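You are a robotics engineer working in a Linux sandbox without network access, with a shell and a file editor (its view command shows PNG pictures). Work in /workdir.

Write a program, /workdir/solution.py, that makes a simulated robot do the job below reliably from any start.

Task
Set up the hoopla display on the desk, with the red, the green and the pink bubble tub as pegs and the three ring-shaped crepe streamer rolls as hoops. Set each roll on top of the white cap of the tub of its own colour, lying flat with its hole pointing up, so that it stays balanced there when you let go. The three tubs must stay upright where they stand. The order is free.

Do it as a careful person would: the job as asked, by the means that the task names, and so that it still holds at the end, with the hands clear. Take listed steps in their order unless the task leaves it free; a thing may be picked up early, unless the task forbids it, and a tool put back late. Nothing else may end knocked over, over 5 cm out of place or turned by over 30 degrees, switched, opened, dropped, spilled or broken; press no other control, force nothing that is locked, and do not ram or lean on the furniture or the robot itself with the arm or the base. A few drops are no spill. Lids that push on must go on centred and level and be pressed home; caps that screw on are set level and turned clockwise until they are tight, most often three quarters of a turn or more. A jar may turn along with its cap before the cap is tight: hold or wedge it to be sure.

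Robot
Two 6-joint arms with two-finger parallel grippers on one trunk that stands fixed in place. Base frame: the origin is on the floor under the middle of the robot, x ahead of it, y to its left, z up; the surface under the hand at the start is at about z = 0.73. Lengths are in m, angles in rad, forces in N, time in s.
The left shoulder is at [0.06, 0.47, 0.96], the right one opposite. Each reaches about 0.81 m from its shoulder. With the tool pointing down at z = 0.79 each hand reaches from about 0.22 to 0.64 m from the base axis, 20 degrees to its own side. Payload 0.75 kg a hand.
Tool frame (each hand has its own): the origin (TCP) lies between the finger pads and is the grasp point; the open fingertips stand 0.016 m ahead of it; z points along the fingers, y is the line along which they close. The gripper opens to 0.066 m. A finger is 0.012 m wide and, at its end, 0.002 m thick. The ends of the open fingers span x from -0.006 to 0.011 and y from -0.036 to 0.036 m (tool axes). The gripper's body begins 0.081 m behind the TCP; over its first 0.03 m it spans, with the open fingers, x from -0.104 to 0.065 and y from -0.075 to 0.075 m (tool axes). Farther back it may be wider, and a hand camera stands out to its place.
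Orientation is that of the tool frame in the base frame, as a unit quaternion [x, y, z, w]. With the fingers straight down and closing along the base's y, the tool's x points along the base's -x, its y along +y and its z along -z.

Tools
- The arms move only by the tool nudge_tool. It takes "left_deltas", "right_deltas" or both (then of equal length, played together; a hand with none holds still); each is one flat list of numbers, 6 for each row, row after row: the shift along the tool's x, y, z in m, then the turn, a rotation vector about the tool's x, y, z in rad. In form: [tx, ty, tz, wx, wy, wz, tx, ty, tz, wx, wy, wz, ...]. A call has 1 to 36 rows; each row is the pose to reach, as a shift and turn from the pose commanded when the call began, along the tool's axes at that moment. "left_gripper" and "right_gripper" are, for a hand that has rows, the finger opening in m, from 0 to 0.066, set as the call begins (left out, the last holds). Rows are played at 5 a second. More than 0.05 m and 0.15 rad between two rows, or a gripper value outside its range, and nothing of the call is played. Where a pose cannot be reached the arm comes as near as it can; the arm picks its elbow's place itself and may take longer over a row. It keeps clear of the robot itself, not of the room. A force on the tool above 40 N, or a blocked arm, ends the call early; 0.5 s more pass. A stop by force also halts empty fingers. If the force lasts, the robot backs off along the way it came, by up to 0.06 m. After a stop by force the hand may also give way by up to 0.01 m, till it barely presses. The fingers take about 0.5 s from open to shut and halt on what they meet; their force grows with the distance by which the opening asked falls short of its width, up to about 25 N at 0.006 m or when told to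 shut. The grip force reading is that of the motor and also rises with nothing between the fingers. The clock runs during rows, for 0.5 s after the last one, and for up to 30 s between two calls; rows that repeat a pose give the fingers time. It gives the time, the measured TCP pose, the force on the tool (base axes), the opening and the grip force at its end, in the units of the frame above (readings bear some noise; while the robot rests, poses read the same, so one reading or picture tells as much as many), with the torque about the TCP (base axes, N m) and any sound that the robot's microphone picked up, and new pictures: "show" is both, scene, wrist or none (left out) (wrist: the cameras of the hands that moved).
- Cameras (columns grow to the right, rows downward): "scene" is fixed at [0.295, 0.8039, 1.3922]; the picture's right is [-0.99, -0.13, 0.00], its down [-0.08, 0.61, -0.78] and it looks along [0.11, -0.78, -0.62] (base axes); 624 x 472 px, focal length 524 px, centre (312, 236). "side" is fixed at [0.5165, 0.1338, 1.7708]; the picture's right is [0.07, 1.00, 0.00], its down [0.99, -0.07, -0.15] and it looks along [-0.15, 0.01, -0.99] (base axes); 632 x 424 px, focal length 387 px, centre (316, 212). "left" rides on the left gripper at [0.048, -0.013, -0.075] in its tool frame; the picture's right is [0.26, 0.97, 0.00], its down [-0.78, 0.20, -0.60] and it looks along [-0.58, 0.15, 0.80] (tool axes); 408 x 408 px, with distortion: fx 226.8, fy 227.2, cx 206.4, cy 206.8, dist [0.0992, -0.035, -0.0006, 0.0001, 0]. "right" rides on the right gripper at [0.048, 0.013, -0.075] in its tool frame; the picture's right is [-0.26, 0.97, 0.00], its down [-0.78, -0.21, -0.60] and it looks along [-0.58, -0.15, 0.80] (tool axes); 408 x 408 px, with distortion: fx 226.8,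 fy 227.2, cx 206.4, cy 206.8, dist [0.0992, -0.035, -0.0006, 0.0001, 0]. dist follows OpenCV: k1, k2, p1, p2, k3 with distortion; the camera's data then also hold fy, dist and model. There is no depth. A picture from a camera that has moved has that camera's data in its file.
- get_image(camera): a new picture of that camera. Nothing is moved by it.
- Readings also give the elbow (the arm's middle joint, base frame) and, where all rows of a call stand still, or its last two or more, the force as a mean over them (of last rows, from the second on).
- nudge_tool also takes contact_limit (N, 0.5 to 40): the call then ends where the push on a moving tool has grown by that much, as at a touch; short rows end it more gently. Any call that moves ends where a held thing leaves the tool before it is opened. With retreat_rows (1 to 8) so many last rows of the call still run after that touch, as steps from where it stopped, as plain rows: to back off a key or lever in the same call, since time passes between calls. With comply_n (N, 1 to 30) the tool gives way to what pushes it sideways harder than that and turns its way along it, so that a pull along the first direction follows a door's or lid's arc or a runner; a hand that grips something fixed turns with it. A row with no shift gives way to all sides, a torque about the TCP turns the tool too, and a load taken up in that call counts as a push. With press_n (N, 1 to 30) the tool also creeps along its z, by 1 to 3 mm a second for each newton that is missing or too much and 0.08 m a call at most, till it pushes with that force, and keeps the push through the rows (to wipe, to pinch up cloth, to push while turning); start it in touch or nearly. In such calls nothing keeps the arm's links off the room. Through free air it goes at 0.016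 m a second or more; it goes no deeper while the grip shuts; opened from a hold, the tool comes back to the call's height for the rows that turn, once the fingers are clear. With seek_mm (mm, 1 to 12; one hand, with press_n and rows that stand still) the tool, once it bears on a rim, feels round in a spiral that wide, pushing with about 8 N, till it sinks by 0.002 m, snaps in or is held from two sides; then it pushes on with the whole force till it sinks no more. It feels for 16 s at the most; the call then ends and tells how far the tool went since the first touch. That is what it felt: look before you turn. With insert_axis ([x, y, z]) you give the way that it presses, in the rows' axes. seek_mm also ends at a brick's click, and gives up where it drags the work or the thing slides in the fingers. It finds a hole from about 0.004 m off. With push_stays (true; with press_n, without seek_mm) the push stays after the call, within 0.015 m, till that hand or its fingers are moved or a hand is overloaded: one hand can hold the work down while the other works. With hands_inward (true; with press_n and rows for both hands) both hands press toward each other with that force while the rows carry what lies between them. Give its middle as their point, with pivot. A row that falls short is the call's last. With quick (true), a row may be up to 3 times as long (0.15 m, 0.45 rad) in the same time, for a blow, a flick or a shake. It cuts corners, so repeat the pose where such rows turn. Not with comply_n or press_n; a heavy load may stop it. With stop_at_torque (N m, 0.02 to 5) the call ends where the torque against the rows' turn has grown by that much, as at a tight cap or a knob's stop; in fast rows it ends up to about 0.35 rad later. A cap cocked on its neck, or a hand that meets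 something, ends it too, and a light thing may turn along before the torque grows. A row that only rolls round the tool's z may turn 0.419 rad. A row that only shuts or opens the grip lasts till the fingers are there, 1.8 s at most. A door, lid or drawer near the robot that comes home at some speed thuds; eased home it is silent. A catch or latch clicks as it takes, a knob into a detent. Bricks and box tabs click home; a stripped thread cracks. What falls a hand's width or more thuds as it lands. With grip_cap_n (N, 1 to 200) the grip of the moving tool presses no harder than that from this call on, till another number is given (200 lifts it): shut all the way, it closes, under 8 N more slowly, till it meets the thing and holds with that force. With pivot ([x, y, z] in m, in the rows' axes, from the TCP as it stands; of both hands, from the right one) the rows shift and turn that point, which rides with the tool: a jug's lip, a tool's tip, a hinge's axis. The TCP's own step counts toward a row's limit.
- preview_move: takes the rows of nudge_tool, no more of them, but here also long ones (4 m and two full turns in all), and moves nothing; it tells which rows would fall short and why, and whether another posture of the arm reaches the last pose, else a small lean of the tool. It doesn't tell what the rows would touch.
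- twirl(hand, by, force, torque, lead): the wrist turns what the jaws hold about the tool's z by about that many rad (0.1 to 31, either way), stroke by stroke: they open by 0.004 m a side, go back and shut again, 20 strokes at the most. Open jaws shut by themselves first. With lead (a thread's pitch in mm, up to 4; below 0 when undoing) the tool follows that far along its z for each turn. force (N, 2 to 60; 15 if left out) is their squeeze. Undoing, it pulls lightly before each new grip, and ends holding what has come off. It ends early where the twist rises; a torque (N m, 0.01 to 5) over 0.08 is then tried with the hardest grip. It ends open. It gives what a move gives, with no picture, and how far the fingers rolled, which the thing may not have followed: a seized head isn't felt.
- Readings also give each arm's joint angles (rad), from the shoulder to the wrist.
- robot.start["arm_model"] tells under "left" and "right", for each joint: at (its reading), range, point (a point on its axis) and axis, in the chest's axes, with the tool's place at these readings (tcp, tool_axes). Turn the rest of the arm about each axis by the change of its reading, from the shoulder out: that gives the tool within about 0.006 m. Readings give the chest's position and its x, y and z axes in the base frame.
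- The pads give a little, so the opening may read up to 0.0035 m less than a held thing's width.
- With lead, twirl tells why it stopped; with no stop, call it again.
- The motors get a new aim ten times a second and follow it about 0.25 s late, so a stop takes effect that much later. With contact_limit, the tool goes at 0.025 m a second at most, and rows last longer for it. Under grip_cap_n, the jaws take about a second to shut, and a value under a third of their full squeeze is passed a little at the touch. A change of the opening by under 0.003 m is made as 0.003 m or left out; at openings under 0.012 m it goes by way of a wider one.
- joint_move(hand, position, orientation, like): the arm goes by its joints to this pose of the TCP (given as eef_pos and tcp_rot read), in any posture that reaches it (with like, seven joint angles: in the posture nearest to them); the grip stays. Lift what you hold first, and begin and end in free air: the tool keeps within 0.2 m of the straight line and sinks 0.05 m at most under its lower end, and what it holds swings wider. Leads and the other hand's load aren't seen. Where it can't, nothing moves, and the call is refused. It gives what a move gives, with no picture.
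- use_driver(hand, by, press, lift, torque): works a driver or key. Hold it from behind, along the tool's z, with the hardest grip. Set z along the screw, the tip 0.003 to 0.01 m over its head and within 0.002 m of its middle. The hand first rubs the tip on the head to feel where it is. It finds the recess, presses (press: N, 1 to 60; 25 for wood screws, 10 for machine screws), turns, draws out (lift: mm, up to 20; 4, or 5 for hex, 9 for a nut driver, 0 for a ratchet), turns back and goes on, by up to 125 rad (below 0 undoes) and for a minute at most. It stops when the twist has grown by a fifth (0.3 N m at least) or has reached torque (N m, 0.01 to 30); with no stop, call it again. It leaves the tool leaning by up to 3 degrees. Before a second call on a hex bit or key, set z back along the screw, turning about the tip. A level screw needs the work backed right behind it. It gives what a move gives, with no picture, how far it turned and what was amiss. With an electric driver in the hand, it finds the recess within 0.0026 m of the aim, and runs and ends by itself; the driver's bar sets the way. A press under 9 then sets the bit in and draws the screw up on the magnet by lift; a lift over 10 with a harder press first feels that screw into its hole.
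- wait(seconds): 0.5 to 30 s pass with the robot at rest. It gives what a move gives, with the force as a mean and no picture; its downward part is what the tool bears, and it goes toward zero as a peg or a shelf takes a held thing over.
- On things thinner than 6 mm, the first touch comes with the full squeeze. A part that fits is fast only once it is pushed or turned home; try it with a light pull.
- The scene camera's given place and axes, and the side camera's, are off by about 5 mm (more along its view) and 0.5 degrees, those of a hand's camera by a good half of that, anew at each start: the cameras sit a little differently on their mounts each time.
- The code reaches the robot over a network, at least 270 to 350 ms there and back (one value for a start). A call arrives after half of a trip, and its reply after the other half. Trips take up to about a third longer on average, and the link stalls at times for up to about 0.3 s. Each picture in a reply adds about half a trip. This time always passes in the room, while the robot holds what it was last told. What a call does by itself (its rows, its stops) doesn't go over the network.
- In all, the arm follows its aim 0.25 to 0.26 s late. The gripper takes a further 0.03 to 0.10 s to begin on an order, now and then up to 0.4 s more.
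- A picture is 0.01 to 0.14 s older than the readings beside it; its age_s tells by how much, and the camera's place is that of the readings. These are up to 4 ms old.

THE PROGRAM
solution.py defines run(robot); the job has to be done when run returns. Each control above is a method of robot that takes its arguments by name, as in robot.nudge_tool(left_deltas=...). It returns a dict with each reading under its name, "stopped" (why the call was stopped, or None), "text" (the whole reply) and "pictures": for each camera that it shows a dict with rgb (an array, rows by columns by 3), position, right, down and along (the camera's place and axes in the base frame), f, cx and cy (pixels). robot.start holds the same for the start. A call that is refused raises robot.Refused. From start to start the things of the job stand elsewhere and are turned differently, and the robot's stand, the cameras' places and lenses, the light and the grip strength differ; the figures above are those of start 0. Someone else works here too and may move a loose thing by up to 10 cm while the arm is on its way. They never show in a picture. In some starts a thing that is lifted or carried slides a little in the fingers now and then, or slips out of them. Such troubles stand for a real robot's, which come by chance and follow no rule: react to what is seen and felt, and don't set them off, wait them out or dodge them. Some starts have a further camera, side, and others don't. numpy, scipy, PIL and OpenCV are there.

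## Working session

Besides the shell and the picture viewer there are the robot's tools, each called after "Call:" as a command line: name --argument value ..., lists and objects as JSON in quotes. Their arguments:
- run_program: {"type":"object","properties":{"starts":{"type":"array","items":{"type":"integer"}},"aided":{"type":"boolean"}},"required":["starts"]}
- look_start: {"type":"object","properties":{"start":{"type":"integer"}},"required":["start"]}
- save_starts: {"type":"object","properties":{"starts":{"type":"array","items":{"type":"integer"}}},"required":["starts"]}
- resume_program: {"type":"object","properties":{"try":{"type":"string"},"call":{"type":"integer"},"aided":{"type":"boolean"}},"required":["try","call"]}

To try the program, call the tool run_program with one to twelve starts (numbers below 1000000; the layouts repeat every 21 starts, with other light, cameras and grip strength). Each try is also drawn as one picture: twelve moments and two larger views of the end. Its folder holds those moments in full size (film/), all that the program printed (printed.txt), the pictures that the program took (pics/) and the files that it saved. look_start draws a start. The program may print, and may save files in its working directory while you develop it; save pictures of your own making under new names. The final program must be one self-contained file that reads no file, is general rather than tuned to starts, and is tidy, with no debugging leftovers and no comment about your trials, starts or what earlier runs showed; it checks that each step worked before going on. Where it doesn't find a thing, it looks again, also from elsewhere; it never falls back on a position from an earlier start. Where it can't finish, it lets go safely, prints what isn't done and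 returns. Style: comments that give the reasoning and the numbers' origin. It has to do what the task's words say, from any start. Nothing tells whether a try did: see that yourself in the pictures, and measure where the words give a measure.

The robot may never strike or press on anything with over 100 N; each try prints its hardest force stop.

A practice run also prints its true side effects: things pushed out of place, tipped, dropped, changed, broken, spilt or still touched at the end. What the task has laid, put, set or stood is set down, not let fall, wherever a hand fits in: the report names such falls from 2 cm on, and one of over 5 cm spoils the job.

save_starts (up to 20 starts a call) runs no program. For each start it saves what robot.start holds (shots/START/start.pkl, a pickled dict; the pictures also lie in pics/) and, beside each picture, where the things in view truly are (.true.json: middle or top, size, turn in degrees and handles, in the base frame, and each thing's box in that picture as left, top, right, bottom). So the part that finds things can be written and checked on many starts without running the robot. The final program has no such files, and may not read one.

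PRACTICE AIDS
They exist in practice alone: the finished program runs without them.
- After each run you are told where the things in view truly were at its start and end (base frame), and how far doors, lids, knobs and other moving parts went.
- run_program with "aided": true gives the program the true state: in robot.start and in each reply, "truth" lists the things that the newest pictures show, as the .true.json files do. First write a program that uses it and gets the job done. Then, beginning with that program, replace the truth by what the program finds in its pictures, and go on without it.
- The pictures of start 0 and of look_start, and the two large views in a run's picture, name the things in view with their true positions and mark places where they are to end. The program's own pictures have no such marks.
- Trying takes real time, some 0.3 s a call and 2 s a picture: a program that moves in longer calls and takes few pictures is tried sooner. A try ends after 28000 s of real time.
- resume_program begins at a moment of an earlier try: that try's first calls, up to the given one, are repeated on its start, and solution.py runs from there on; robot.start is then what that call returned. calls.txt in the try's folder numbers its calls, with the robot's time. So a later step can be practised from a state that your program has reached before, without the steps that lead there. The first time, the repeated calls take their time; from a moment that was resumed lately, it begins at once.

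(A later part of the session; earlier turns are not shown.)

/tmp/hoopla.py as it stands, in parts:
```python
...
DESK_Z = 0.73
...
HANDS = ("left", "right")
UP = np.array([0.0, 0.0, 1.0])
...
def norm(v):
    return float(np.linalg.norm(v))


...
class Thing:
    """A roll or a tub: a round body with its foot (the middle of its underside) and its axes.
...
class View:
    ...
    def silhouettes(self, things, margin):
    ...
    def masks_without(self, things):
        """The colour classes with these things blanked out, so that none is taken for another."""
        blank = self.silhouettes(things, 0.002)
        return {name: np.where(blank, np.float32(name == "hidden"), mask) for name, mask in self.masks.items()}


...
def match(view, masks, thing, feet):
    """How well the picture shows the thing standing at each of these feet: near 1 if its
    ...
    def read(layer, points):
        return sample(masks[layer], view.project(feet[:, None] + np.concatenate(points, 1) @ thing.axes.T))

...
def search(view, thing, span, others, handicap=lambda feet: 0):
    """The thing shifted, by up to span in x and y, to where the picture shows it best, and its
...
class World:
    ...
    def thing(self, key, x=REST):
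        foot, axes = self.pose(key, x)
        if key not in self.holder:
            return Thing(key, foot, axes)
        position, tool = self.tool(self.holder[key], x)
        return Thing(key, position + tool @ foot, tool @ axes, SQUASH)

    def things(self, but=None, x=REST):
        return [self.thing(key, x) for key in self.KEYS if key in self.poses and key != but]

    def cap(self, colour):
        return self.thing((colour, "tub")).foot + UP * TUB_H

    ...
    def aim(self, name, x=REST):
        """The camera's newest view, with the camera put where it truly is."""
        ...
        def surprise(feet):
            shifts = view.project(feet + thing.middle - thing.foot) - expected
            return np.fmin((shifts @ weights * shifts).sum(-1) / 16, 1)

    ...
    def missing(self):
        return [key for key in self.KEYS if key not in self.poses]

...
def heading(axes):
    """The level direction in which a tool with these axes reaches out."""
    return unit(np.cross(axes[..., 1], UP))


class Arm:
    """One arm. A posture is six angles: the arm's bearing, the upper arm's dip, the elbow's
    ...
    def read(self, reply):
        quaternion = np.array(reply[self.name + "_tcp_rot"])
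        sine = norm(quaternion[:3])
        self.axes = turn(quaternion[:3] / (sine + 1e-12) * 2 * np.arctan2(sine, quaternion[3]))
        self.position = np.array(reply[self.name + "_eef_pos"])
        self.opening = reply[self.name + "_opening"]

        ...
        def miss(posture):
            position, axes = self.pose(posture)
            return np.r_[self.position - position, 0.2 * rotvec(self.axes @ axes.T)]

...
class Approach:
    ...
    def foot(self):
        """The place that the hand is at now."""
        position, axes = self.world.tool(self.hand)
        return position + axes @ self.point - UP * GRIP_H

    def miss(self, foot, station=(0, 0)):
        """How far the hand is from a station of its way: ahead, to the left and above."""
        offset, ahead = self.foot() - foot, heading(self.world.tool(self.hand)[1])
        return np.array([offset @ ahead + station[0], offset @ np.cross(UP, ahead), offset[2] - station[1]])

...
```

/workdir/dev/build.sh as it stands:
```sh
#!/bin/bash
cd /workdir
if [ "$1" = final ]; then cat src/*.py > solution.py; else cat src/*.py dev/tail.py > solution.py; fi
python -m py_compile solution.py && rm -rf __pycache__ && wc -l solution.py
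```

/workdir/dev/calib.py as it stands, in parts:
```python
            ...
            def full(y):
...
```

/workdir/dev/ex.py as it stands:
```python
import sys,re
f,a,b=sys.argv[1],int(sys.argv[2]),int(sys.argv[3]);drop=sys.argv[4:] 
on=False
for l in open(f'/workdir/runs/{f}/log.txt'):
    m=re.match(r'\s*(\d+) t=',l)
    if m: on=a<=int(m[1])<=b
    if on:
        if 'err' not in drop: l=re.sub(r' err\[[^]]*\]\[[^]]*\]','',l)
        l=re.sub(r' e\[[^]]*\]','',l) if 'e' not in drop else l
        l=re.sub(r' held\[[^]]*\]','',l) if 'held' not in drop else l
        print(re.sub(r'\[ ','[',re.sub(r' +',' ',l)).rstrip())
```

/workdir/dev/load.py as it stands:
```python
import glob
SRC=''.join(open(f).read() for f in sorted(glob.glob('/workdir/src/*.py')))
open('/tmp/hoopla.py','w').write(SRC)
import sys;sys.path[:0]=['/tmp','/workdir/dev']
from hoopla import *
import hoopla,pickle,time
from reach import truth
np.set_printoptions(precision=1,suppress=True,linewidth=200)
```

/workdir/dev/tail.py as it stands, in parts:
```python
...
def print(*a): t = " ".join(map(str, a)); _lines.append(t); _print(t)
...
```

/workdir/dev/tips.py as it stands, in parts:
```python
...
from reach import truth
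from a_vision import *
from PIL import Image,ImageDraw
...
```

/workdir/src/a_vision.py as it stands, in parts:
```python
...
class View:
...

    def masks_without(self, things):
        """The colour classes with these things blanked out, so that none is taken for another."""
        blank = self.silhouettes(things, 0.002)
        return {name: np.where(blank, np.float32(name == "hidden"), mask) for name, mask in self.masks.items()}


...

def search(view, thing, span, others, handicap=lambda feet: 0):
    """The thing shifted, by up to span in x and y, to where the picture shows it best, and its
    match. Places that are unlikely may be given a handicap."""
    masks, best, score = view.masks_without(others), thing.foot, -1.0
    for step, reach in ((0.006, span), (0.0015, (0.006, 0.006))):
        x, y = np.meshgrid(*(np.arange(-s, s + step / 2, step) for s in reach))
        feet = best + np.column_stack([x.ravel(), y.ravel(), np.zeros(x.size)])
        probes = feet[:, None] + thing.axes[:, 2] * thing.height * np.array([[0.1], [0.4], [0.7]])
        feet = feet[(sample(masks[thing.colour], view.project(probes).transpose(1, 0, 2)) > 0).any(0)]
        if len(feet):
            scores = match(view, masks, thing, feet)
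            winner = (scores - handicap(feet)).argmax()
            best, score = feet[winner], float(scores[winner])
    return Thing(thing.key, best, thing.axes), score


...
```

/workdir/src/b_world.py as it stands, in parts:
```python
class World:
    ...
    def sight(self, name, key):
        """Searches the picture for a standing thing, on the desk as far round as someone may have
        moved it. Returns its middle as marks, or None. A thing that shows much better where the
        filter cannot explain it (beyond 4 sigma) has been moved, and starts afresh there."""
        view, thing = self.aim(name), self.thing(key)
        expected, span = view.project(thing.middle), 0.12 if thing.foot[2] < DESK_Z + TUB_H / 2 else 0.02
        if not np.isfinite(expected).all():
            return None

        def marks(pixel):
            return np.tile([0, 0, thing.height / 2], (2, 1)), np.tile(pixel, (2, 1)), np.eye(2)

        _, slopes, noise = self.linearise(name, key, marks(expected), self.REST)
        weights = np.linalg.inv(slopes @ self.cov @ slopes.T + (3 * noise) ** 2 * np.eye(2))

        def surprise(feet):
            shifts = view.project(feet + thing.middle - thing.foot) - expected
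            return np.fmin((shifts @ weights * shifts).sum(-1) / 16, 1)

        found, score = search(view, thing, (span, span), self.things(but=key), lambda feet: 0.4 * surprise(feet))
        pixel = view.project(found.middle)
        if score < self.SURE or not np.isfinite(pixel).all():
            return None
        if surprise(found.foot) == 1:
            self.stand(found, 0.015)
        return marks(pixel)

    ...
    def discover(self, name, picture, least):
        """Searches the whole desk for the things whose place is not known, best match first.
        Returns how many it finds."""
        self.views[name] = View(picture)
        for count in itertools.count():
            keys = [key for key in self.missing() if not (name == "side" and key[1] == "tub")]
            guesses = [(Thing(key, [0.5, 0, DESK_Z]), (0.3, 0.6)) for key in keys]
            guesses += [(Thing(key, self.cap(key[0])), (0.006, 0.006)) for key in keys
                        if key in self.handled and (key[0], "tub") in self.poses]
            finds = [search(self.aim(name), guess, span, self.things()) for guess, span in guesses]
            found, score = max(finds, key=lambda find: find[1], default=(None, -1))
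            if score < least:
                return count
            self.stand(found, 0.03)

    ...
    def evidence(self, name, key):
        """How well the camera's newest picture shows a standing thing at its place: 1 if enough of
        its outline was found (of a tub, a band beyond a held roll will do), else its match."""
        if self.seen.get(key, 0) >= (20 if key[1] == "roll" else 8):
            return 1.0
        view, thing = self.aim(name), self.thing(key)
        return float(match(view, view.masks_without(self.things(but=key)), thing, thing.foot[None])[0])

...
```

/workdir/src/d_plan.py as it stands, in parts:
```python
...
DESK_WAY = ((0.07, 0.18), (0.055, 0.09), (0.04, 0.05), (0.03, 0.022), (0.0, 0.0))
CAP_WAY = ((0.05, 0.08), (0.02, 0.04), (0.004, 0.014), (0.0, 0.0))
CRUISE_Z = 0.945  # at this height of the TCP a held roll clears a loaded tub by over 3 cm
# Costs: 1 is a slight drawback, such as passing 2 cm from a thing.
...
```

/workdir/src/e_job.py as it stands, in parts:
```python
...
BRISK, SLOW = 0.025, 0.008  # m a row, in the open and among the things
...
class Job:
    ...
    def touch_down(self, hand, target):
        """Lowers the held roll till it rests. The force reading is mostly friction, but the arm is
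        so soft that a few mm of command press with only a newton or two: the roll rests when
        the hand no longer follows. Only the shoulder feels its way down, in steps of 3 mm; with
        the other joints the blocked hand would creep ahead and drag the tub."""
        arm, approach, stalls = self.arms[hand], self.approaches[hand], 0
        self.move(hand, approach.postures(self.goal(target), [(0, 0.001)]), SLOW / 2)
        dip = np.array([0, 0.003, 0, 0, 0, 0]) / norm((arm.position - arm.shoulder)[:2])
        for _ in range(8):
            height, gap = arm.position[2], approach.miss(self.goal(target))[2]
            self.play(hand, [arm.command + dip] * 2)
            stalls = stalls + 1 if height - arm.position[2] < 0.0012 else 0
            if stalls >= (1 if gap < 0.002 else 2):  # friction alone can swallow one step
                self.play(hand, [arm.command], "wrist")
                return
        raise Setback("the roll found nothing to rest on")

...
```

Call:
run_program --starts '[11,16,2,4,7,8,9,10,12,13,14,15]' --aided true

```text
start 11: the program ran to its end; ended at 216 s after 71 calls; force stops 0; side effects: none; picture: runs/008_start11/film.png
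truly, at the start (base frame, m): crepe streamer roll middle [0.475, 0.11, 0.752], turned -4.0 degrees; bubble tub middle [0.374, 0.058, 0.782], turned -110.0 degrees; crepe streamer roll middle [0.295, -0.012, 0.752], turned -16.0 degrees; bubble tub middle [0.581, 0.075, 0.782], turned 81.0 degrees; crepe streamer roll middle [0.363, -0.122, 0.752], turned -157.0 degrees; bubble tub middle [0.617, -0.179, 0.782], turned 45.0 degrees; ribbon spool middle [0.623, 0.21, 0.743], turned -90.0 degrees
truly, at the end (base frame, m): crepe streamer roll middle [0.373, 0.055, 0.857], turned 15.0 degrees; bubble tub middle [0.374, 0.058, 0.782], turned -110.0 degrees; crepe streamer roll middle [0.583, 0.073, 0.857], turned -41.0 degrees; bubble tub middle [0.581, 0.075, 0.782], turned 81.0 degrees; crepe streamer roll middle [0.618, -0.177, 0.857], turned 175.0 degrees; bubble tub middle [0.617, -0.179, 0.782], turned 45.0 degrees
PLAN ('pink', 'roll') right lean 33 swing 0 to ('pink', 'tub') cost 0.0 spots 86
PLAN ('green', 'roll') right lean 21 swing 40 to [ 360. -120.  730.] cost 9.3 spots 86
PLAN ('green', 'roll') left lean 33 swing 0 to ('green', 'tub') cost 0.0 spots 86
PLAN ('red', 'roll') left lean 27 swing -40 to ('red', 'tub') cost 1.4 spots 86
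All three rolls stand on their tubs.

start 16: the program ran to its end; ended at 191 s after 62 calls; force stops 0; side effects: none; picture: runs/008_start16/film.png
truly, at the start (base frame, m): crepe streamer roll middle [0.391, 0.198, 0.752], turned -78.0 degrees; bubble tub middle [0.268, 0.226, 0.782], turned 115.0 degrees; crepe streamer roll middle [0.325, -0.083, 0.752], turned 48.0 degrees; bubble tub middle [0.356, 0.035, 0.782], turned 13.0 degrees; crepe streamer roll middle [0.303, -0.196, 0.752], turned 33.0 degrees; bubble tub middle [0.419, -0.127, 0.782], turned -89.0 degrees; ribbon spool middle [0.546, 0.21, 0.743], turned -90.0 degrees
truly, at the end (base frame, m): crepe streamer roll middle [0.27, 0.226, 0.857], turned 154.0 degrees; bubble tub middle [0.268, 0.226, 0.782], turned 115.0 degrees; crepe streamer roll middle [0.358, 0.032, 0.857], turned 25.0 degrees; bubble tub middle [0.356, 0.035, 0.782], turned 13.0 degrees; crepe streamer roll middle [0.422, -0.123, 0.857], turned -46.0 degrees; bubble tub middle [0.419, -0.127, 0.782], turned -89.0 degrees
PLAN ('red', 'roll') left lean 21 swing 130 to ('red', 'tub') cost 4.2 spots 61
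PLAN ('green', 'roll') left lean 21 swing 40 to ('green', 'tub') cost 4.4 spots 61
PLAN ('pink', 'roll') right lean 27 swing 90 to ('pink', 'tub') cost 3.0 spots 61
All three rolls stand on their tubs.

start 2: the program ran to its end; ended at 167 s after 59 calls; force stops 0; side effects: none; picture: runs/008_start2/film.png
truly, at the start (base frame, m): crepe streamer roll middle [0.517, 0.086, 0.752], turned 44.0 degrees; bubble tub middle [0.38, 0.117, 0.782], turned 172.0 degrees; crepe streamer roll middle [0.496, -0.188, 0.752], turned -155.0 degrees; bubble tub middle [0.579, 0.008, 0.782], turned 94.0 degrees; crepe streamer roll middle [0.454, -0.376, 0.752], turned 146.0 degrees; bubble tub middle [0.657, -0.327, 0.782], turned 49.0 degrees; ribbon spool middle [0.67, 0.134, 0.743], turned -90.0 degrees
truly, at the end (base frame, m): crepe streamer roll middle [0.381, 0.117, 0.857], turned 66.0 degrees; bubble tub middle [0.38, 0.117, 0.782], turned 172.0 degrees; crepe streamer roll middle [0.579, 0.009, 0.857], turned -146.0 degrees; bubble tub middle [0.579, 0.008, 0.782], turned 94.0 degrees; crepe streamer roll middle [0.659, -0.327, 0.857], turned 147.0 degrees; bubble tub middle [0.657, -0.327, 0.782], turned 49.0 degrees
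truly, parts that move: second chair seat turns from 0 (shut) to 360 (open) degrees: 0 at the start, 0 to 0 on the way, 0 at the end
PLAN ('pink', 'roll') right lean 33 swing 0 to ('pink', 'tub') cost 0.0 spots 88
PLAN ('red', 'roll') left lean 27 swing -40 to ('red', 'tub') cost 1.2 spots 88
PLAN ('green', 'roll') right lean 45 swing 0 to ('green', 'tub') cost 2.7 spots 88
All three rolls stand on their tubs.

start 4: the program ran to its end; ended at 170 s after 59 calls; force stops 0; side effects: none; picture: runs/008_start4/film.png
truly, at the start (base frame, m): crepe streamer roll middle [0.525, 0.221, 0.752], turned -81.0 degrees; bubble tub middle [0.434, 0.167, 0.782], turned 27.0 degrees; crepe streamer roll middle [0.361, -0.004, 0.752], turned -46.0 degrees; bubble tub middle [0.481, 0.012, 0.782], turned -127.0 degrees; crepe streamer roll middle [0.542, -0.218, 0.752], turned 84.0 degrees; bubble tub middle [0.612, -0.141, 0.782], turned 109.0 degrees
truly, at the end (base frame, m): crepe streamer roll middle [0.436, 0.166, 0.857], turned -36.0 degrees; bubble tub middle [0.434, 0.167, 0.782], turned 27.0 degrees; crepe streamer roll middle [0.482, 0.009, 0.857], turned -36.0 degrees; bubble tub middle [0.481, 0.012, 0.782], turned -127.0 degrees; crepe streamer roll middle [0.615, -0.139, 0.857], turned 85.0 degrees; bubble tub middle [0.612, -0.141, 0.782], turned 109.0 degrees
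truly, parts that move: second chair seat turns from 0 (shut) to 360 (open) degrees: 0 at the start, 0 to 0 on the way, 0 at the end
PLAN ('green', 'roll') left lean 33 swing 0 to ('green', 'tub') cost 0.0 spots 77
PLAN ('pink', 'roll') right lean 33 swing 0 to ('pink', 'tub') cost 0.0 spots 77
PLAN ('red', 'roll') left lean 27 swing -65 to ('red', 'tub') cost 2.0 spots 77
All three rolls stand on their tubs.

start 7: the program ran to its end; ended at 215 s after 69 calls; force stops 0; side effects: none; picture: runs/008_start7/film.png
truly, at the start (base frame, m): crepe streamer roll middle [0.388, 0.2, 0.752], turned -168.0 degrees; bubble tub middle [0.463, 0.031, 0.782], turned -130.0 degrees; crepe streamer roll middle [0.42, -0.051, 0.752], turned -151.0 degrees; bubble tub middle [0.65, -0.101, 0.782], turned -41.0 degrees; crepe streamer roll middle [0.287, -0.165, 0.752], turned 168.0 degrees; bubble tub middle [0.527, -0.126, 0.782], turned 22.0 degrees
truly, at the end (base frame, m): crepe streamer roll middle [0.465, 0.027, 0.857], turned -50.0 degrees; bubble tub middle [0.463, 0.031, 0.782], turned -130.0 degrees; crepe streamer roll middle [0.651, -0.101, 0.857], turned -174.0 degrees; bubble tub middle [0.65, -0.101, 0.782], turned -41.0 degrees; crepe streamer roll middle [0.531, -0.125, 0.857], turned 34.0 degrees; bubble tub middle [0.527, -0.126, 0.782], turned 22.0 degrees
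PLAN ('red', 'roll') left lean 33 swing 0 to ('red', 'tub') cost 0.0 spots 89
FORGET ('red', 'roll')
Planning anew: the red roll is not seen where it was.
PLAN ('red', 'roll') left lean 33 swing -130 to ('red', 'tub') cost 2.5 spots 89
PLAN ('green', 'roll') right lean 45 swing 0 to ('green', 'tub') cost 4.1 spots 89
PLAN ('pink', 'roll') right lean 33 swing 130 to ('pink', 'tub') cost 2.5 spots 89
All three rolls stand on their tubs.

start 8: the program ran to its end; ended at 175 s after 61 calls; force stops 0; side effects: none; picture: runs/008_start8/film.png
truly, at the start (base frame, m): crepe streamer roll middle [0.522, 0.173, 0.752], turned 15.0 degrees; bubble tub middle [0.335, 0.069, 0.782], turned 52.0 degrees; crepe streamer roll middle [0.381, 0.204, 0.752], turned 99.0 degrees; bubble tub middle [0.642, 0.152, 0.782], turned -136.0 degrees; crepe streamer roll middle [0.323, -0.086, 0.752], turned 179.0 degrees; bubble tub middle [0.577, -0.158, 0.782], turned -106.0 degrees
truly, at the end (base frame, m): crepe streamer roll middle [0.338, 0.065, 0.857], turned -7.0 degrees; bubble tub middle [0.335, 0.069, 0.782], turned 52.0 degrees; crepe streamer roll middle [0.643, 0.15, 0.857], turned 113.0 degrees; bubble tub middle [0.642, 0.152, 0.782], turned -136.0 degrees; crepe streamer roll middle [0.579, -0.159, 0.857], turned 133.0 degrees; bubble tub middle [0.577, -0.158, 0.782], turned -106.0 degrees
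truly, parts that move: second chair seat turns from 0 (shut) to 360 (open) degrees: 0 at the start, 0 to 0 on the way, 0 at the end
PLAN ('green', 'roll') left lean 33 swing 0 to ('green', 'tub') cost 0.0 spots 96
PLAN ('red', 'roll') left lean 33 swing 0 to ('red', 'tub') cost 0.0 spots 96
PLAN ('pink', 'roll') right lean 21 swing 20 to ('pink', 'tub') cost 1.8 spots 96
All three rolls stand on their tubs.

start 9: the program ran to its end; ended at 170 s after 58 calls; force stops 0; side effects: none; picture: runs/008_start9/film.png
truly, at the start (base frame, m): crepe streamer roll middle [0.589, 0.306, 0.752], turned 97.0 degrees; bubble tub middle [0.489, 0.201, 0.782], turned -174.0 degrees; crepe streamer roll middle [0.377, 0.078, 0.752], turned -134.0 degrees; bubble tub middle [0.61, -0.04, 0.782], turned -166.0 degrees; crepe streamer roll middle [0.577, -0.248, 0.752], turned -97.0 degrees; bubble tub middle [0.523, -0.066, 0.782], turned 56.0 degrees; ribbon spool middle [0.731, 0.26, 0.743], turned -90.0 degrees
truly, at the end (base frame, m): crepe streamer roll middle [0.491, 0.198, 0.857], turned 81.0 degrees; bubble tub middle [0.489, 0.201, 0.782], turned -174.0 degrees; crepe streamer roll middle [0.611, -0.038, 0.857], turned -150.0 degrees; bubble tub middle [0.61, -0.04, 0.782], turned -166.0 degrees; crepe streamer roll middle [0.522, -0.064, 0.857], turned -81.0 degrees; bubble tub middle [0.523, -0.066, 0.782], turned 56.0 degrees
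truly, parts that move: second chair seat turns from 0 (shut) to 360 (open) degrees: 0 at the start, 0 to 0 on the way, 0 at the end
PLAN ('red', 'roll') left lean 33 swing 0 to ('red', 'tub') cost 0.0 spots 88
PLAN ('green', 'roll') right lean 45 swing 0 to ('green', 'tub') cost 4.1 spots 88
PLAN ('pink', 'roll') right lean 33 swing 0 to ('pink', 'tub') cost 0.0 spots 88
All three rolls stand on their tubs.

start 10: the program ran to its end; ended at 184 s after 61 calls; force stops 0; side effects: none; picture: runs/008_start10/film.png
truly, at the start (base frame, m): crepe streamer roll middle [0.478, 0.01, 0.752], turned -124.0 degrees; bubble tub middle [0.384, -0.097, 0.782], turned 28.0 degrees; crepe streamer roll middle [0.491, -0.137, 0.752], turned -1.0 degrees; bubble tub middle [0.596, -0.083, 0.782], turned 149.0 degrees; crepe streamer roll middle [0.427, -0.238, 0.752], turned -34.0 degrees; bubble tub middle [0.601, -0.303, 0.782], turned 173.0 degrees; ribbon spool middle [0.72, 0.093, 0.743], turned -90.0 degrees
truly, at the end (base frame, m): crepe streamer roll middle [0.383, -0.098, 0.857], turned -138.0 degrees; bubble tub middle [0.384, -0.097, 0.782], turned 28.0 degrees; crepe streamer roll middle [0.596, -0.082, 0.857], turned -38.0 degrees; bubble tub middle [0.596, -0.083, 0.782], turned 149.0 degrees; crepe streamer roll middle [0.602, -0.304, 0.857], turned -51.0 degrees; bubble tub middle [0.601, -0.303, 0.782], turned 173.0 degrees
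truly, parts that move: second chair seat turns from 0 (shut) to 360 (open) degrees: 0 at the start, 0 to 0 on the way, 0 at the end
PLAN ('pink', 'roll') right lean 33 swing 0 to ('pink', 'tub') cost 0.0 spots 84
PLAN ('green', 'roll') right lean 33 swing 40 to ('green', 'tub') cost 3.3 spots 84
PLAN ('red', 'roll') left lean 33 swing 0 to ('red', 'tub') cost 0.0 spots 84
MOVED ('pink', 'roll') [20.5 23.5  0. ]
FORGET ('pink', 'roll')
All three rolls stand on their tubs.

start 12: the program ran to its end; ended at 180 s after 63 calls; force stops 0; side effects: none; picture: runs/008_start12/film.png
truly, at the start (base frame, m): crepe streamer roll middle [0.488, 0.082, 0.752], turned 21.0 degrees; bubble tub middle [0.524, -0.102, 0.782], turned 70.0 degrees; crepe streamer roll middle [0.484, -0.197, 0.752], turned -77.0 degrees; bubble tub middle [0.572, -0.196, 0.782], turned -175.0 degrees; crepe streamer roll middle [0.342, -0.251, 0.752], turned -94.0 degrees; bubble tub middle [0.667, -0.303, 0.782], turned 91.0 degrees; ribbon spool middle [0.67, 0.077, 0.743], turned -90.0 degrees; yoyo middle [0.8, -0.22, 0.747], turned -96.0 degrees; toy car middle [0.8, -0.145, 0.746], turned -83.0 degrees
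truly, at the end (base frame, m): crepe streamer roll middle [0.525, -0.101, 0.857], turned 7.0 degrees; bubble tub middle [0.524, -0.102, 0.782], turned 70.0 degrees; crepe streamer roll middle [0.574, -0.197, 0.857], turned -77.0 degrees; bubble tub middle [0.572, -0.196, 0.782], turned -175.0 degrees; crepe streamer roll middle [0.668, -0.302, 0.857], turned -118.0 degrees; bubble tub middle [0.667, -0.303, 0.782], turned 91.0 degrees
truly, parts that move: second chair seat turns from 0 (shut) to 360 (open) degrees: 0 at the start, 0 to 0 on the way, 0 at the end
PLAN ('pink', 'roll') right lean 27 swing 0 to ('pink', 'tub') cost 0.3 spots 88
MOVED ('pink', 'roll') [-4.5 46.5  0. ]
Planning anew: what the hand was making for has been moved.
PLAN ('pink', 'roll') right lean 27 swing 0 to ('pink', 'tub') cost 0.3 spots 88
PLAN ('red', 'roll') right lean 45 swing 0 to ('red', 'tub') cost 5.0 spots 88
PLAN ('green', 'roll') right lean 39 swing 0 to ('green', 'tub') cost 0.9 spots 88
All three rolls stand on their tubs.

start 13: the program ran to its end; ended at 193 s after 64 calls; force stops 0; side effects: none; picture: runs/008_start13/film.png
truly, at the start (base frame, m): crepe streamer roll middle [0.565, -0.045, 0.752], turned 76.0 degrees; bubble tub middle [0.279, -0.158, 0.782], turned -96.0 degrees; crepe streamer roll middle [0.333, -0.334, 0.752], turned -117.0 degrees; bubble tub middle [0.564, -0.276, 0.782], turned 60.0 degrees; crepe streamer roll middle [0.478, -0.349, 0.752], turned 164.0 degrees; bubble tub middle [0.491, -0.265, 0.782], turned 54.0 degrees
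truly, at the end (base frame, m): crepe streamer roll middle [0.281, -0.16, 0.857], turned 90.0 degrees; bubble tub middle [0.279, -0.158, 0.782], turned -96.0 degrees; crepe streamer roll middle [0.57, -0.275, 0.857], turned -61.0 degrees; bubble tub middle [0.564, -0.276, 0.782], turned 60.0 degrees; crepe streamer roll middle [0.497, -0.265, 0.857], turned 159.0 degrees; bubble tub middle [0.491, -0.265, 0.782], turned 54.0 degrees
truly, parts that move: second chair seat turns from 0 (shut) to 360 (open) degrees: 0 at the start, 0 to 0 on the way, 0 at the end
PLAN ('green', 'roll') right lean 27 swing -130 to ('green', 'tub') cost 2.7 spots 88
MOVED ('green', 'roll') [67.5 28.5  0. ]
Planning anew: what the hand was making for has been moved.
PLAN ('red', 'roll') right lean 33 swing 0 to ('red', 'tub') cost 0.0 spots 88
PLAN ('green', 'roll') right lean 21 swing -65 to ('green', 'tub') cost 3.9 spots 88
PLAN ('pink', 'roll') right lean 27 swing 0 to ('pink', 'tub') cost 2.2 spots 88
All three rolls stand on their tubs.

start 14: the program ran to its end; ended at 194 s after 62 calls; force stops 0; side effects: none; picture: runs/008_start14/film.png
truly, at the start (base frame, m): crepe streamer roll middle [0.491, 0.158, 0.752], turned 103.0 degrees; bubble tub middle [0.379, 0.253, 0.782], turned 126.0 degrees; crepe streamer roll middle [0.374, 0.063, 0.752], turned -172.0 degrees; bubble tub middle [0.522, -0.019, 0.782], turned 78.0 degrees; crepe streamer roll middle [0.376, -0.061, 0.752], turned -7.0 degrees; bubble tub middle [0.653, -0.131, 0.782], turned 149.0 degrees
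truly, at the end (base frame, m): crepe streamer roll middle [0.38, 0.251, 0.857], turned 24.0 degrees; bubble tub middle [0.379, 0.253, 0.782], turned 127.0 degrees; crepe streamer roll middle [0.523, -0.016, 0.857], turned 176.0 degrees; bubble tub middle [0.522, -0.019, 0.782], turned 78.0 degrees; crepe streamer roll middle [0.655, -0.132, 0.857], turned -31.0 degrees; bubble tub middle [0.653, -0.131, 0.782], turned 149.0 degrees
PLAN ('pink', 'roll') right lean 45 swing 0 to ('pink', 'tub') cost 2.4 spots 88
PLAN ('green', 'roll') right lean 33 swing 0 to ('green', 'tub') cost 0.0 spots 88
FORGET ('green', 'roll')
Planning anew: the green roll is not seen where it was.
PLAN ('green', 'roll') right lean 33 swing 0 to ('green', 'tub') cost 0.0 spots 88
PLAN ('red', 'roll') left lean 27 swing 90 to ('red', 'tub') cost 2.4 spots 88
All three rolls stand on their tubs.

start 15: the program ran to its end; ended at 179 s after 60 calls; force stops 0; side effects: none; picture: runs/008_start15/film.png
truly, at the start (base frame, m): crepe streamer roll middle [0.45, 0.359, 0.752], turned -52.0 degrees; bubble tub middle [0.528, 0.169, 0.782], turned -173.0 degrees; crepe streamer roll middle [0.38, 0.08, 0.752], turned 49.0 degrees; bubble tub middle [0.633, 0.136, 0.782], turned -126.0 degrees; crepe streamer roll middle [0.389, -0.148, 0.752], turned 74.0 degrees; bubble tub middle [0.551, 0.064, 0.782], turned 111.0 degrees; ribbon spool middle [0.67, 0.362, 0.743], turned -90.0 degrees
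truly, at the end (base frame, m): crepe streamer roll middle [0.53, 0.17, 0.857], turned -69.0 degrees; bubble tub middle [0.528, 0.169, 0.782], turned -173.0 degrees; crepe streamer roll middle [0.633, 0.135, 0.857], turned 73.0 degrees; bubble tub middle [0.633, 0.136, 0.782], turned -126.0 degrees; crepe streamer roll middle [0.553, 0.061, 0.857], turned 98.0 degrees; bubble tub middle [0.551, 0.064, 0.782], turned 111.0 degrees
PLAN ('green', 'roll') left lean 39 swing 0 to ('green', 'tub') cost 0.5 spots 84
PLAN ('pink', 'roll') left lean 45 swing 0 to ('pink', 'tub') cost 4.8 spots 84
MOVED ('pink', 'roll') [-12.  57.   0.]
Planning anew: what the hand was making for has been moved.
PLAN ('pink', 'roll') left lean 33 swing 0 to ('pink', 'tub') cost 0.1 spots 84
PLAN ('red', 'roll') left lean 33 swing 0 to ('red', 'tub') cost 0.0 spots 84
All three rolls stand on their tubs.
```

```bash
cd /workdir; grep -n -B2 -A3 MOVED runs/008_start10/log.txt | cut -c1-220; echo; python dev/ex.py 008_start13 50 61 e held | cut -c1-250; echo; grep -B3 -A2 FORGET runs/008_start7/log.txt | cut -c1-260;  grep -B3 -A2 FORGET runs/008_start14/log.txt | cut -c1-260
```

```text
55- 54 t=163.9 l withdraw n10 p[334.6 -15.2 945.3] trk[-0.8 -0.3 -0.8] F22 op65.9 rr[383. -98. 857.] t0 e[-0.1  2.8  0.2] rt[384. -97. 782.] t0 e[-0.7  2.7  0.4]
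56- 55 t=170.5 l park     n29 p[ 340.8  472.3 1078.3] trk[ 0.8  2.4 -1.7] F14 op65.9 rr[383. -98. 857.] t0 e[-0.1  2.8  0.2] rt[384. -97. 782.] t0 e[-0.7  2.7  0.4]
57:MOVED ('pink', 'roll') [20.5 23.5  0. ]
58-FORGET ('pink', 'roll')
59- 58 t=177.2 l park     n23 p[ 159.7  209.9 1085.8] trk[-1.5 -1.3  5.8] F11 op65.9 rr[383. -98. 857.] t0 e[-0.2  2.7  0.2] rt[384. -97. 782.] t0 e[-0.7  2.6  0.4]
60- 59 t=182.6 r park     n23 p[ 341.5 -470.5 1080.6] trk[ 1.5 -0.4  0.6] F4 op65.9 rr[383. -98. 857.] t0 e[-0.2  2.7  0.2] rt[384. -97. 782.] t0 e[-0.7  2.6  0.4]

 50 t=160.9 r withdraw n20 p[474.8 -343. 942.2] trk[-1.1 -2.3 -6.5] F10 op54.9 seen gr6 pr66 pt46 held[1.8 1.6 1.2] lean27.1 side-0.5 pr[477. -348. 929.] t1 e[3.7 3.7 0.4] pt[491. -265. 782.] t0 e[3.1 2.2 0.4]
 51 t=163.5 r steer n 7 p[436.3 -267.5 950.1] trk[-0.3 3.2 0.5] miss[-1.6 -0.4 1. ] F12 op54.9 seen pr65 pt28 held[1.5 1.4 1.5] lean26.8 side-0.3 pr[439. -277. 935.] t1 e[4.4 3.3 2.9] pt[491. -265. 782.] t0 e[3.6 2.6 0.4]
 52 t=166.5 r steer n 8 p[469.7 -259.9 913.1] trk[2.3 -1.3 3.9] miss[1.3 -1.9 3.8] F8 op54.9 seen pr64 pt21 held[1.6 1.3 1.4] lean26.8 side-0.1 pr[474. -271. 898.] t2 e[2.2 3. 2.7] pt[491. -265. 782.] t0 e[4.3 2.6 0.4]
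 53 t=169.6 r steer n 8 p[482. -255.7 881.4] trk[-2. 0.2 -1.9] miss[-3.1 -0.7 -1.6] F12 op54.9 seen gr21 pr62 pt24 held[1.7 1.3 1.3] lean26.6 side0.1 pr[486. -268. 867.] t1 e[1.4 3.7 2.3] pt[491. -265. 782.] t0 e[4.5 2.6 0.4]
 54 t=171.6 r steer n 4 p[484.9 -254.5 883.2] trk[0. -0. 0.2] miss[-1.2 0.2 0.3] F13 op54.9 seen gr16 pr63 pt28 held[1.5 1.4 1.3] lean26.7 side-0.3 pr[489. -266. 869.] t1 e[0.2 3.1 2.2] pt[491. -265. 782.] t0 e[4.8 2.7 0.4]
 55 t=174.2 r touch_do n 7 p[491. -252.9 871.8] trk[1.3 0.2 2. ] miss[1.2 0.6 2.9] F9 op54.9 pr[496. -265. 858.] t1 e[-0.4 3.7 1.8] pt[491. -265. 782.] t0 e[4.8 2.7 0.4]
 56 t=175.6 r touch_do n 2 p[492.3 -252.4 871.4] F7 op54.9 pr[497. -265. 857.] t0 e[-0.1 4.3 2.4] pt[491. -265. 783.] t0 e[4.8 2.7 -0.6]
 57 t=176.9 r touch_do n 2 p[493.1 -252. 871.3] F13 op54.9 pr[498. -265. 857.] t0 e[-0.3 4.7 2.3] pt[491. -265. 783.] t0 e[4.8 2.7 -0.6]
 58 t=178.0 r touch_do n 1 p[493.3 -251.9 871.3] F12 op54.9 seen gr28 pr60 pt25 held[2. 1.5 1.7] lean27.4 side-0.2 pr[498. -264. 857.] t0 e[0.2 2.1 2.3] pt[491. -265. 783.] t0 e[5.3 2.7 -0.6]
 59 t=180.6 r grip n 6 p[492.4 -253. 866.3] F10 op66.0 pr[497. -265. 857.] t0 e[1.1 3.3 -0.1] pt[491. -265. 782.] t0 e[5.3 2.7 0.4]
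 60 t=184.1 r withdraw n13 p[435.3 -264.2 922.2] trk[-2.4 0.9 -4. ] F15 op66.0 seen gr47 pr85 pt48 pr[497. -265. 857.] t0 e[2.1 2.9 0.2] pt[491. -265. 782.] t0 e[4.2 2.4 0.3]
 61 t=187.6 r withdraw n10 p[395.3 -274.1 949.9] trk[-1.1 0.2 -1.1] F13 op66.0 pr[497. -265. 857.] t0 e[2.1 2.9 0.2] pt[491. -265. 782.] t0 e[4.2 2.4 0.3]

  5 t= 17.7 l steer    n14 p[330.8 244.  941.9] trk[1.3 0.9 2.4] miss[4.3 6.9 3.6] F6 op65.9 seen rr60 rt61 gr78 err[-3.5  9.   1.9][ 0.9  0.3 -6.2] rr[388. 200. 752.] t0 e[-0.7  2.   0.1] rt[463.  31. 782.] t0 e[-1.   0.9  0.4]
  6 t= 21.2 l steer    n11 p[335.6 234.2 849.7] trk[-0.3 -2.   1.6] miss[-0.6  0.5  1.4] F9 op65.9 seen rr92 rt51 err[-3.  11.   1.9][ 0.2  0.5 -6.5] rr[388. 200. 752.] t0 e[-0.6  2.   0.1] rt[463.  31. 782.] t0 e[-1.1  0.7  0.4]
  7 t= 23.9 l steer    n 7 p[344.6 222.5 806.4] trk[-1.2 -2.  -1.9] miss[-1.7  4.4 -3.1] F14 op65.9 seen rt50 err[-1.1 17.   2.6][-0.8  0.8 -7. ] rr[309. 218. 752.] t0 e[ 78.5 -16.    0.1] rt[463.  31. 782.] t0 e[-1.1  0.5  0.4]
FORGET ('red', 'roll')
Planning anew: the red roll is not seen where it was.
  8 t= 28.9 l withdraw n20 p[313.4 249.2 942.5] trk[-1.4  0.8 -3.1] F12 op65.9 rt[463.  31. 782.] t0 e[-1.1  0.5  0.4]
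 20 t= 63.2 r steer    n17 p[342.9  -5.5 939.9] trk[ 1.6 -0.6  0.7] miss[ 0.9 -4.   2.3] F14 op65.9 seen rr96 rt57 gr73 gt106 err[-3.5  4.1  1.1][ 1.4 -0.5 -5.8] gr[374.  63. 752.] t0 e[ 1.5 -2.9 -0.2] gt[522. -19. 782.] t0 e[ 2.2 -2.4  0.6]
 21 t= 66.9 r steer    n11 p[347.6   9.1 851.8] trk[ 0.8 -1.5  4.2] miss[-0.2  2.8  3.7] F8 op65.9 seen rr96 rt32 gr91 gt51 err[-1.9  7.4  1. ][ 0.7 -0.6 -6. ] gr[374.  63. 752.] t0 e[ 1.2 -2.8 -0.2] gt[522. -19. 782.] t0 e[ 2.1 -2.4  0.6]
 22 t= 69.8 r steer    n 7 p[358.6  21.1 809.2] trk[ 0.8 -0.1  1. ] miss[1.1 0.6 1.1] F18 op65.9 seen rr81 rt29 gt29 err[-2.   8.2  1. ][ 0.5 -0.6 -6. ] gr[341. -25. 752.] t0 e[34.2 85.2 -0.2] gt[522. -19. 782.] t0 e[ 2.1 -2.5  0.6]
FORGET ('green', 'roll')
Planning anew: the green roll is not seen where it was.
 23 t= 74.7 r withdraw n19 p[337.6 -14.1 939.1] trk[-1.1 -1.  -5.2] F10 op65.9 gt[522. -19. 782.] t0 e[ 2.1 -2.5  0.6]
```

```bash
cd /workdir/dev && cat > stats.py <<'EOF'
from load import *
import glob,re
R=[]
for f in sorted(sum((glob.glob(f'../runs/{p}_start*/log.pkl') for p in sys.argv[1:]),[])):
    log=pickle.load(open(f,'rb'));arms={h:Arm(log[0][2],h) for h in HANDS};txt={int(l[:3]):l for l in open(f[:-3]+'txt') if re.match(r'\s*\d+ t=',l)}
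    for i,(n,a,r) in enumerate(log):
        for h in HANDS:
            if a.get(h+'_gripper',0)>.06 and i+1<len(log) and 'touch_do' in txt.get(i-1,''):
                arms[h].read(r);hd=heading(arms[h].axes);B=np.array([hd,np.cross(UP,hd),UP])
                T=log[i+1][2].get('truth',[]);p=arms[h].position
                ro=min((t for t in T if 'crepe' in t['name']),key=lambda t:norm(t['centre']-p));tu=min((t for t in T if 'bubble' in t['name']),key=lambda t:norm(t['centre']-p))
                if ro['centre'][2]<.8: continue
                off=B@(np.array(ro['centre'])-tu['centre'])*1000
                es=[np.array(e.split(),float) for e in re.findall(r' e\[([^]]*)\]',txt[i-1])]
                j=i-1
                while 'miss' not in txt[j]: j-=1
                m=np.array(re.search(r'miss\[([^]]*)\]',txt[j])[1].split(),float)
                e=B@(es[0]-es[1]) if len(es)==2 else np.full(3,np.nan)
                lean=float(re.search(r'lean(\S+)',txt[i-1])[1])
                R.append(np.r_[off[:2],e,m,lean,i-j-2])
                if norm(off[:2])>4.5: print(f.split('/')[2],i,R[-1])
R=np.array(R);print(len(R),'off(2) est.err(3) miss(3) lean probes');print(np.nanmean(R,0));print(np.nanstd(R,0));print(np.nanmax(np.abs(R),0))
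for lo,hi in((0,24),(24,30),(30,36),(36,42),(42,50)):
    k=(R[:,8]>lo)&(R[:,8]<=hi);print(lo,hi,k.sum(),np.nanmean(R[k],0))
EOF
python stats.py 008
```

```text
008_start13 41 [ 5.7 -2.1 -1.8  2.4 -0.4  0.3  0.3  1.9 20.7  1. ]
008_start13 59 [ 5.8 -1.7 -5.1  0.8  2.9  1.2  0.6  2.9 27.4  2. ]
008_start16 57 [ 4.9  0.9 -2.3 -0.2  0.8  1.3  0.   1.4 27.6  1. ]
008_start8 38 [ 5.   0.  -2.5  0.7  2.3  0.8  0.7  2.4 33.   2. ]
36 off(2) est.err(3) miss(3) lean probes
[ 2.2 -0.3 -0.9  0.3  1.2  0.6 -0.1  1.8 31.9  1.4]
[1.6 1.3 1.5 0.9 1.2 0.7 1.  0.8 6.6 0.6]
[ 5.8  2.7  5.1  2.4  4.4  2.5  3.   4.1 45.8  3. ]
0 24 5 [ 2.9 -0.5 -2.1  1.3  1.8  0.3  0.4  1.9 21.3  1.2]
24 30 7 [ 2.6 -0.1 -1.2  0.2  1.3  0.6 -0.1  1.9 27.2  1.4]
30 36 18 [ 2.2 -0.4 -0.6  0.   1.1  0.6 -0.4  1.9 32.9  1.5]
36 42 2 [ 1.  -0.4 -0.8  0.7  1.   0.7  0.1  1.8 38.9  1.5]
42 50 4 [ 1.2 -0.1  0.1  0.   0.8  0.7  0.3  1.4 45.1  1.5]
```

```bash
cd /workdir && python -c "
import cv2,numpy as np,glob
f=sorted(glob.glob('runs/008_start10/pics/*_scene.png'))[-2:]+sorted(glob.glob('runs/008_start10/pics/*_side.png'))[-2:];print(f)
I=[cv2.resize(cv2.imread(x),(624,440)) for x in f]
cv2.imwrite('m.png',np.vstack([np.hstack(I[:2]),np.hstack(I[2:])]))"
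```

```text
['runs/008_start10/pics/071_scene.png', 'runs/008_start10/pics/076_scene.png', 'runs/008_start10/pics/072_side.png', 'runs/008_start10/pics/077_side.png']
```

View /workdir/m.png

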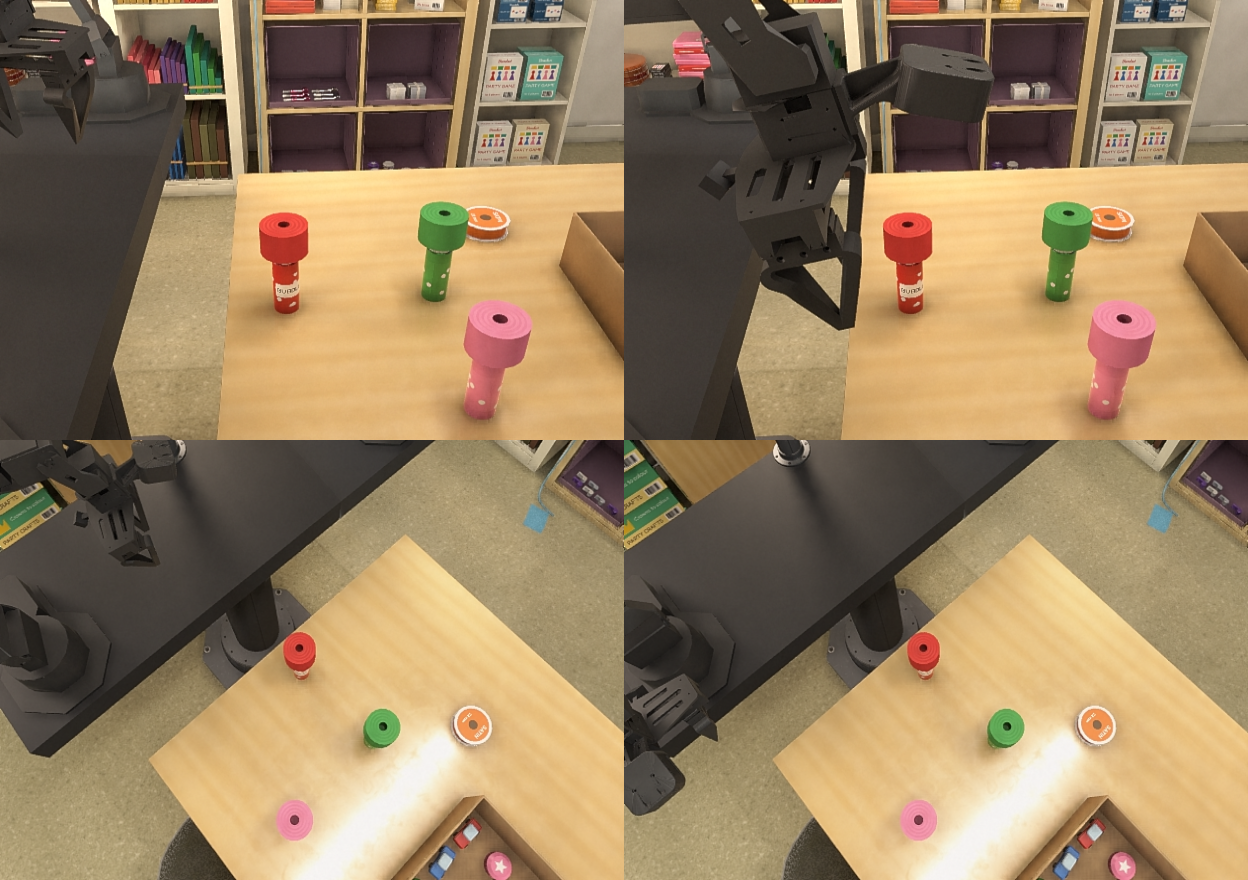

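```bash
cd /workdir && python - <<'EOF'
def sub(path, old, new):
    s=open(path).read(); assert s.count(old)==1,(path,old,s.count(old)); open(path,'w').write(s.replace(old,new))
A,B,C,D,E=['src/'+n+'.py' for n in('a_vision','b_world','c_arm','d_plan','e_job')]
sub(A,'''    def masks_without(self, things):
        """The colour classes with these things blanked out, so that none is taken for another."""
        blank = self.silhouettes(things, 0.002)
''','''    def masks_without(self, things, sought=None):
        """The colour classes with these things blanked out, so that none is taken for another,
        except where the thing sought is expected in front of them."""
        blank = self.silhouettes(things, 0.002)
        if sought:
            nearer = [t for t in things if norm(t.middle - self.position) < norm(sought.middle - self.position)]
            blank = blank & ~self.silhouettes([sought], 0) | self.silhouettes(nearer, 0.002)
''')
sub(A,'''def search(view, thing, span, others, handicap=lambda feet: 0):''','''def search(view, masks, thing, span, handicap=lambda feet: 0):''')
sub(A,'''    masks, best, score = view.masks_without(others), thing.foot, -1.0
''','''    best, score = thing.foot, -1.0
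''')
sub(B,'''        found, score = search(view, thing, (span, span), self.things(but=key), lambda feet: 0.4 * surprise(feet))
''','''        masks = view.masks_without(self.things(but=key), thing)
        found, score = search(view, masks, thing, (span, span), lambda feet: 0.4 * surprise(feet))
''')
sub(B,'''        for count in itertools.count():
            keys = [key for key in self.missing() if not (name == "side" and key[1] == "tub")]
            guesses = [(Thing(key, [0.5, 0, DESK_Z]), (0.3, 0.6)) for key in keys]
            guesses += [(Thing(key, self.cap(key[0])), (0.006, 0.006)) for key in keys
                        if key in self.handled and (key[0], "tub") in self.poses]
            finds = [search(self.aim(name), guess, span, self.things()) for guess, span in guesses]
''','''        view = self.aim(name)
        for count in itertools.count():
            keys = [key for key in self.missing() if not (name == "side" and key[1] == "tub")]
            masks = view.masks_without(self.things())
            finds = [search(view, masks, Thing(key, [0.5, 0, DESK_Z]), (0.3, 0.6)) for key in keys]
            for key in keys:
                if key in self.handled and (key[0], "tub") in self.poses:
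                    roll = Thing(key, self.cap(key[0]))
                    finds.append(search(view, view.masks_without(self.things(), roll), roll, (0.006, 0.006)))
''')
sub(B,'''view.masks_without(self.things(but=key)), thing, thing.foot[None])''','''view.masks_without(self.things(but=key), thing), thing, thing.foot[None])''')
sub(D,'''CAP_WAY = ((0.05, 0.08), (0.02, 0.04), (0.004, 0.014), (0.0, 0.0))
''','''# A roll creeps about 2 mm ahead as the cap takes its weight, so it is aimed that much short.
CAP_WAY = ((0.05, 0.08), (0.02, 0.04), (0.006, 0.014), (0.002, 0.001))
''')
sub(E,'''[(0, 0.001)]), SLOW / 2)''','''CAP_WAY[3:]), SLOW / 2)''')
EOF
cat > dev/slides.py <<'EOF'
import sys,re,glob,numpy as np
for f in sorted(sum((glob.glob(f'/workdir/runs/{p}_start*/log.txt') for p in sys.argv[1:]),[])):
    prev=None
    for l in open(f):
        m=re.search(r'held\[([^]]*)\] lean(\S+) side(\S+)',l)
        if ' grip ' in l: prev=None
        if 'STOP' in l: print(f.split('/')[3],l[:60],l[l.index('STOP'):].strip())
        if m:
            v=np.r_[np.array(m[1].split(),float),float(m[2]),float(m[3])]
            ref=prev if prev is not None else np.r_[0,v[1],0,v[3],0]
            if np.linalg.norm((v-ref)[[0,2]])>(2.5 if prev is not None else 4.5) or abs(v-ref)[3:].max()>2.5: print(f.split('/')[3],l[:28],ref,'->',v,re.findall(r' t(\d+) ',l))
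            prev=v
EOF
python dev/slides.py 007 008; dev/build.sh
```

```text
007_start0  63 t=203.2 l steer    n16 p [-0.1 -0.9 -0.3 32.8  0. ] -> [ 3.  -0.6  3.5 33.6  0.1] ['1', '0']
007_start5  11 t= 36.7 r withdraw n20 p [ 0.   0.2  0.  38.2  0. ] -> [ 2.4  0.2  4.2 38.2 -0.1] ['1', '0']
007_start6  12 t= 40.4 r steer    n 8 p [-0.6  2.8  0.1 32.5 -0.2] -> [ 1.7  2.9 -1.5 32.6 -0.3] ['1', '0']
008_start8  49 t=147.2 r steer    n15 p [ 0.5 -1.2 -1.3 21.1 -0.6] -> [ 2.2 -1.5  2.3 21.5 -0.2] ['2', '0']
1110 solution.py
```

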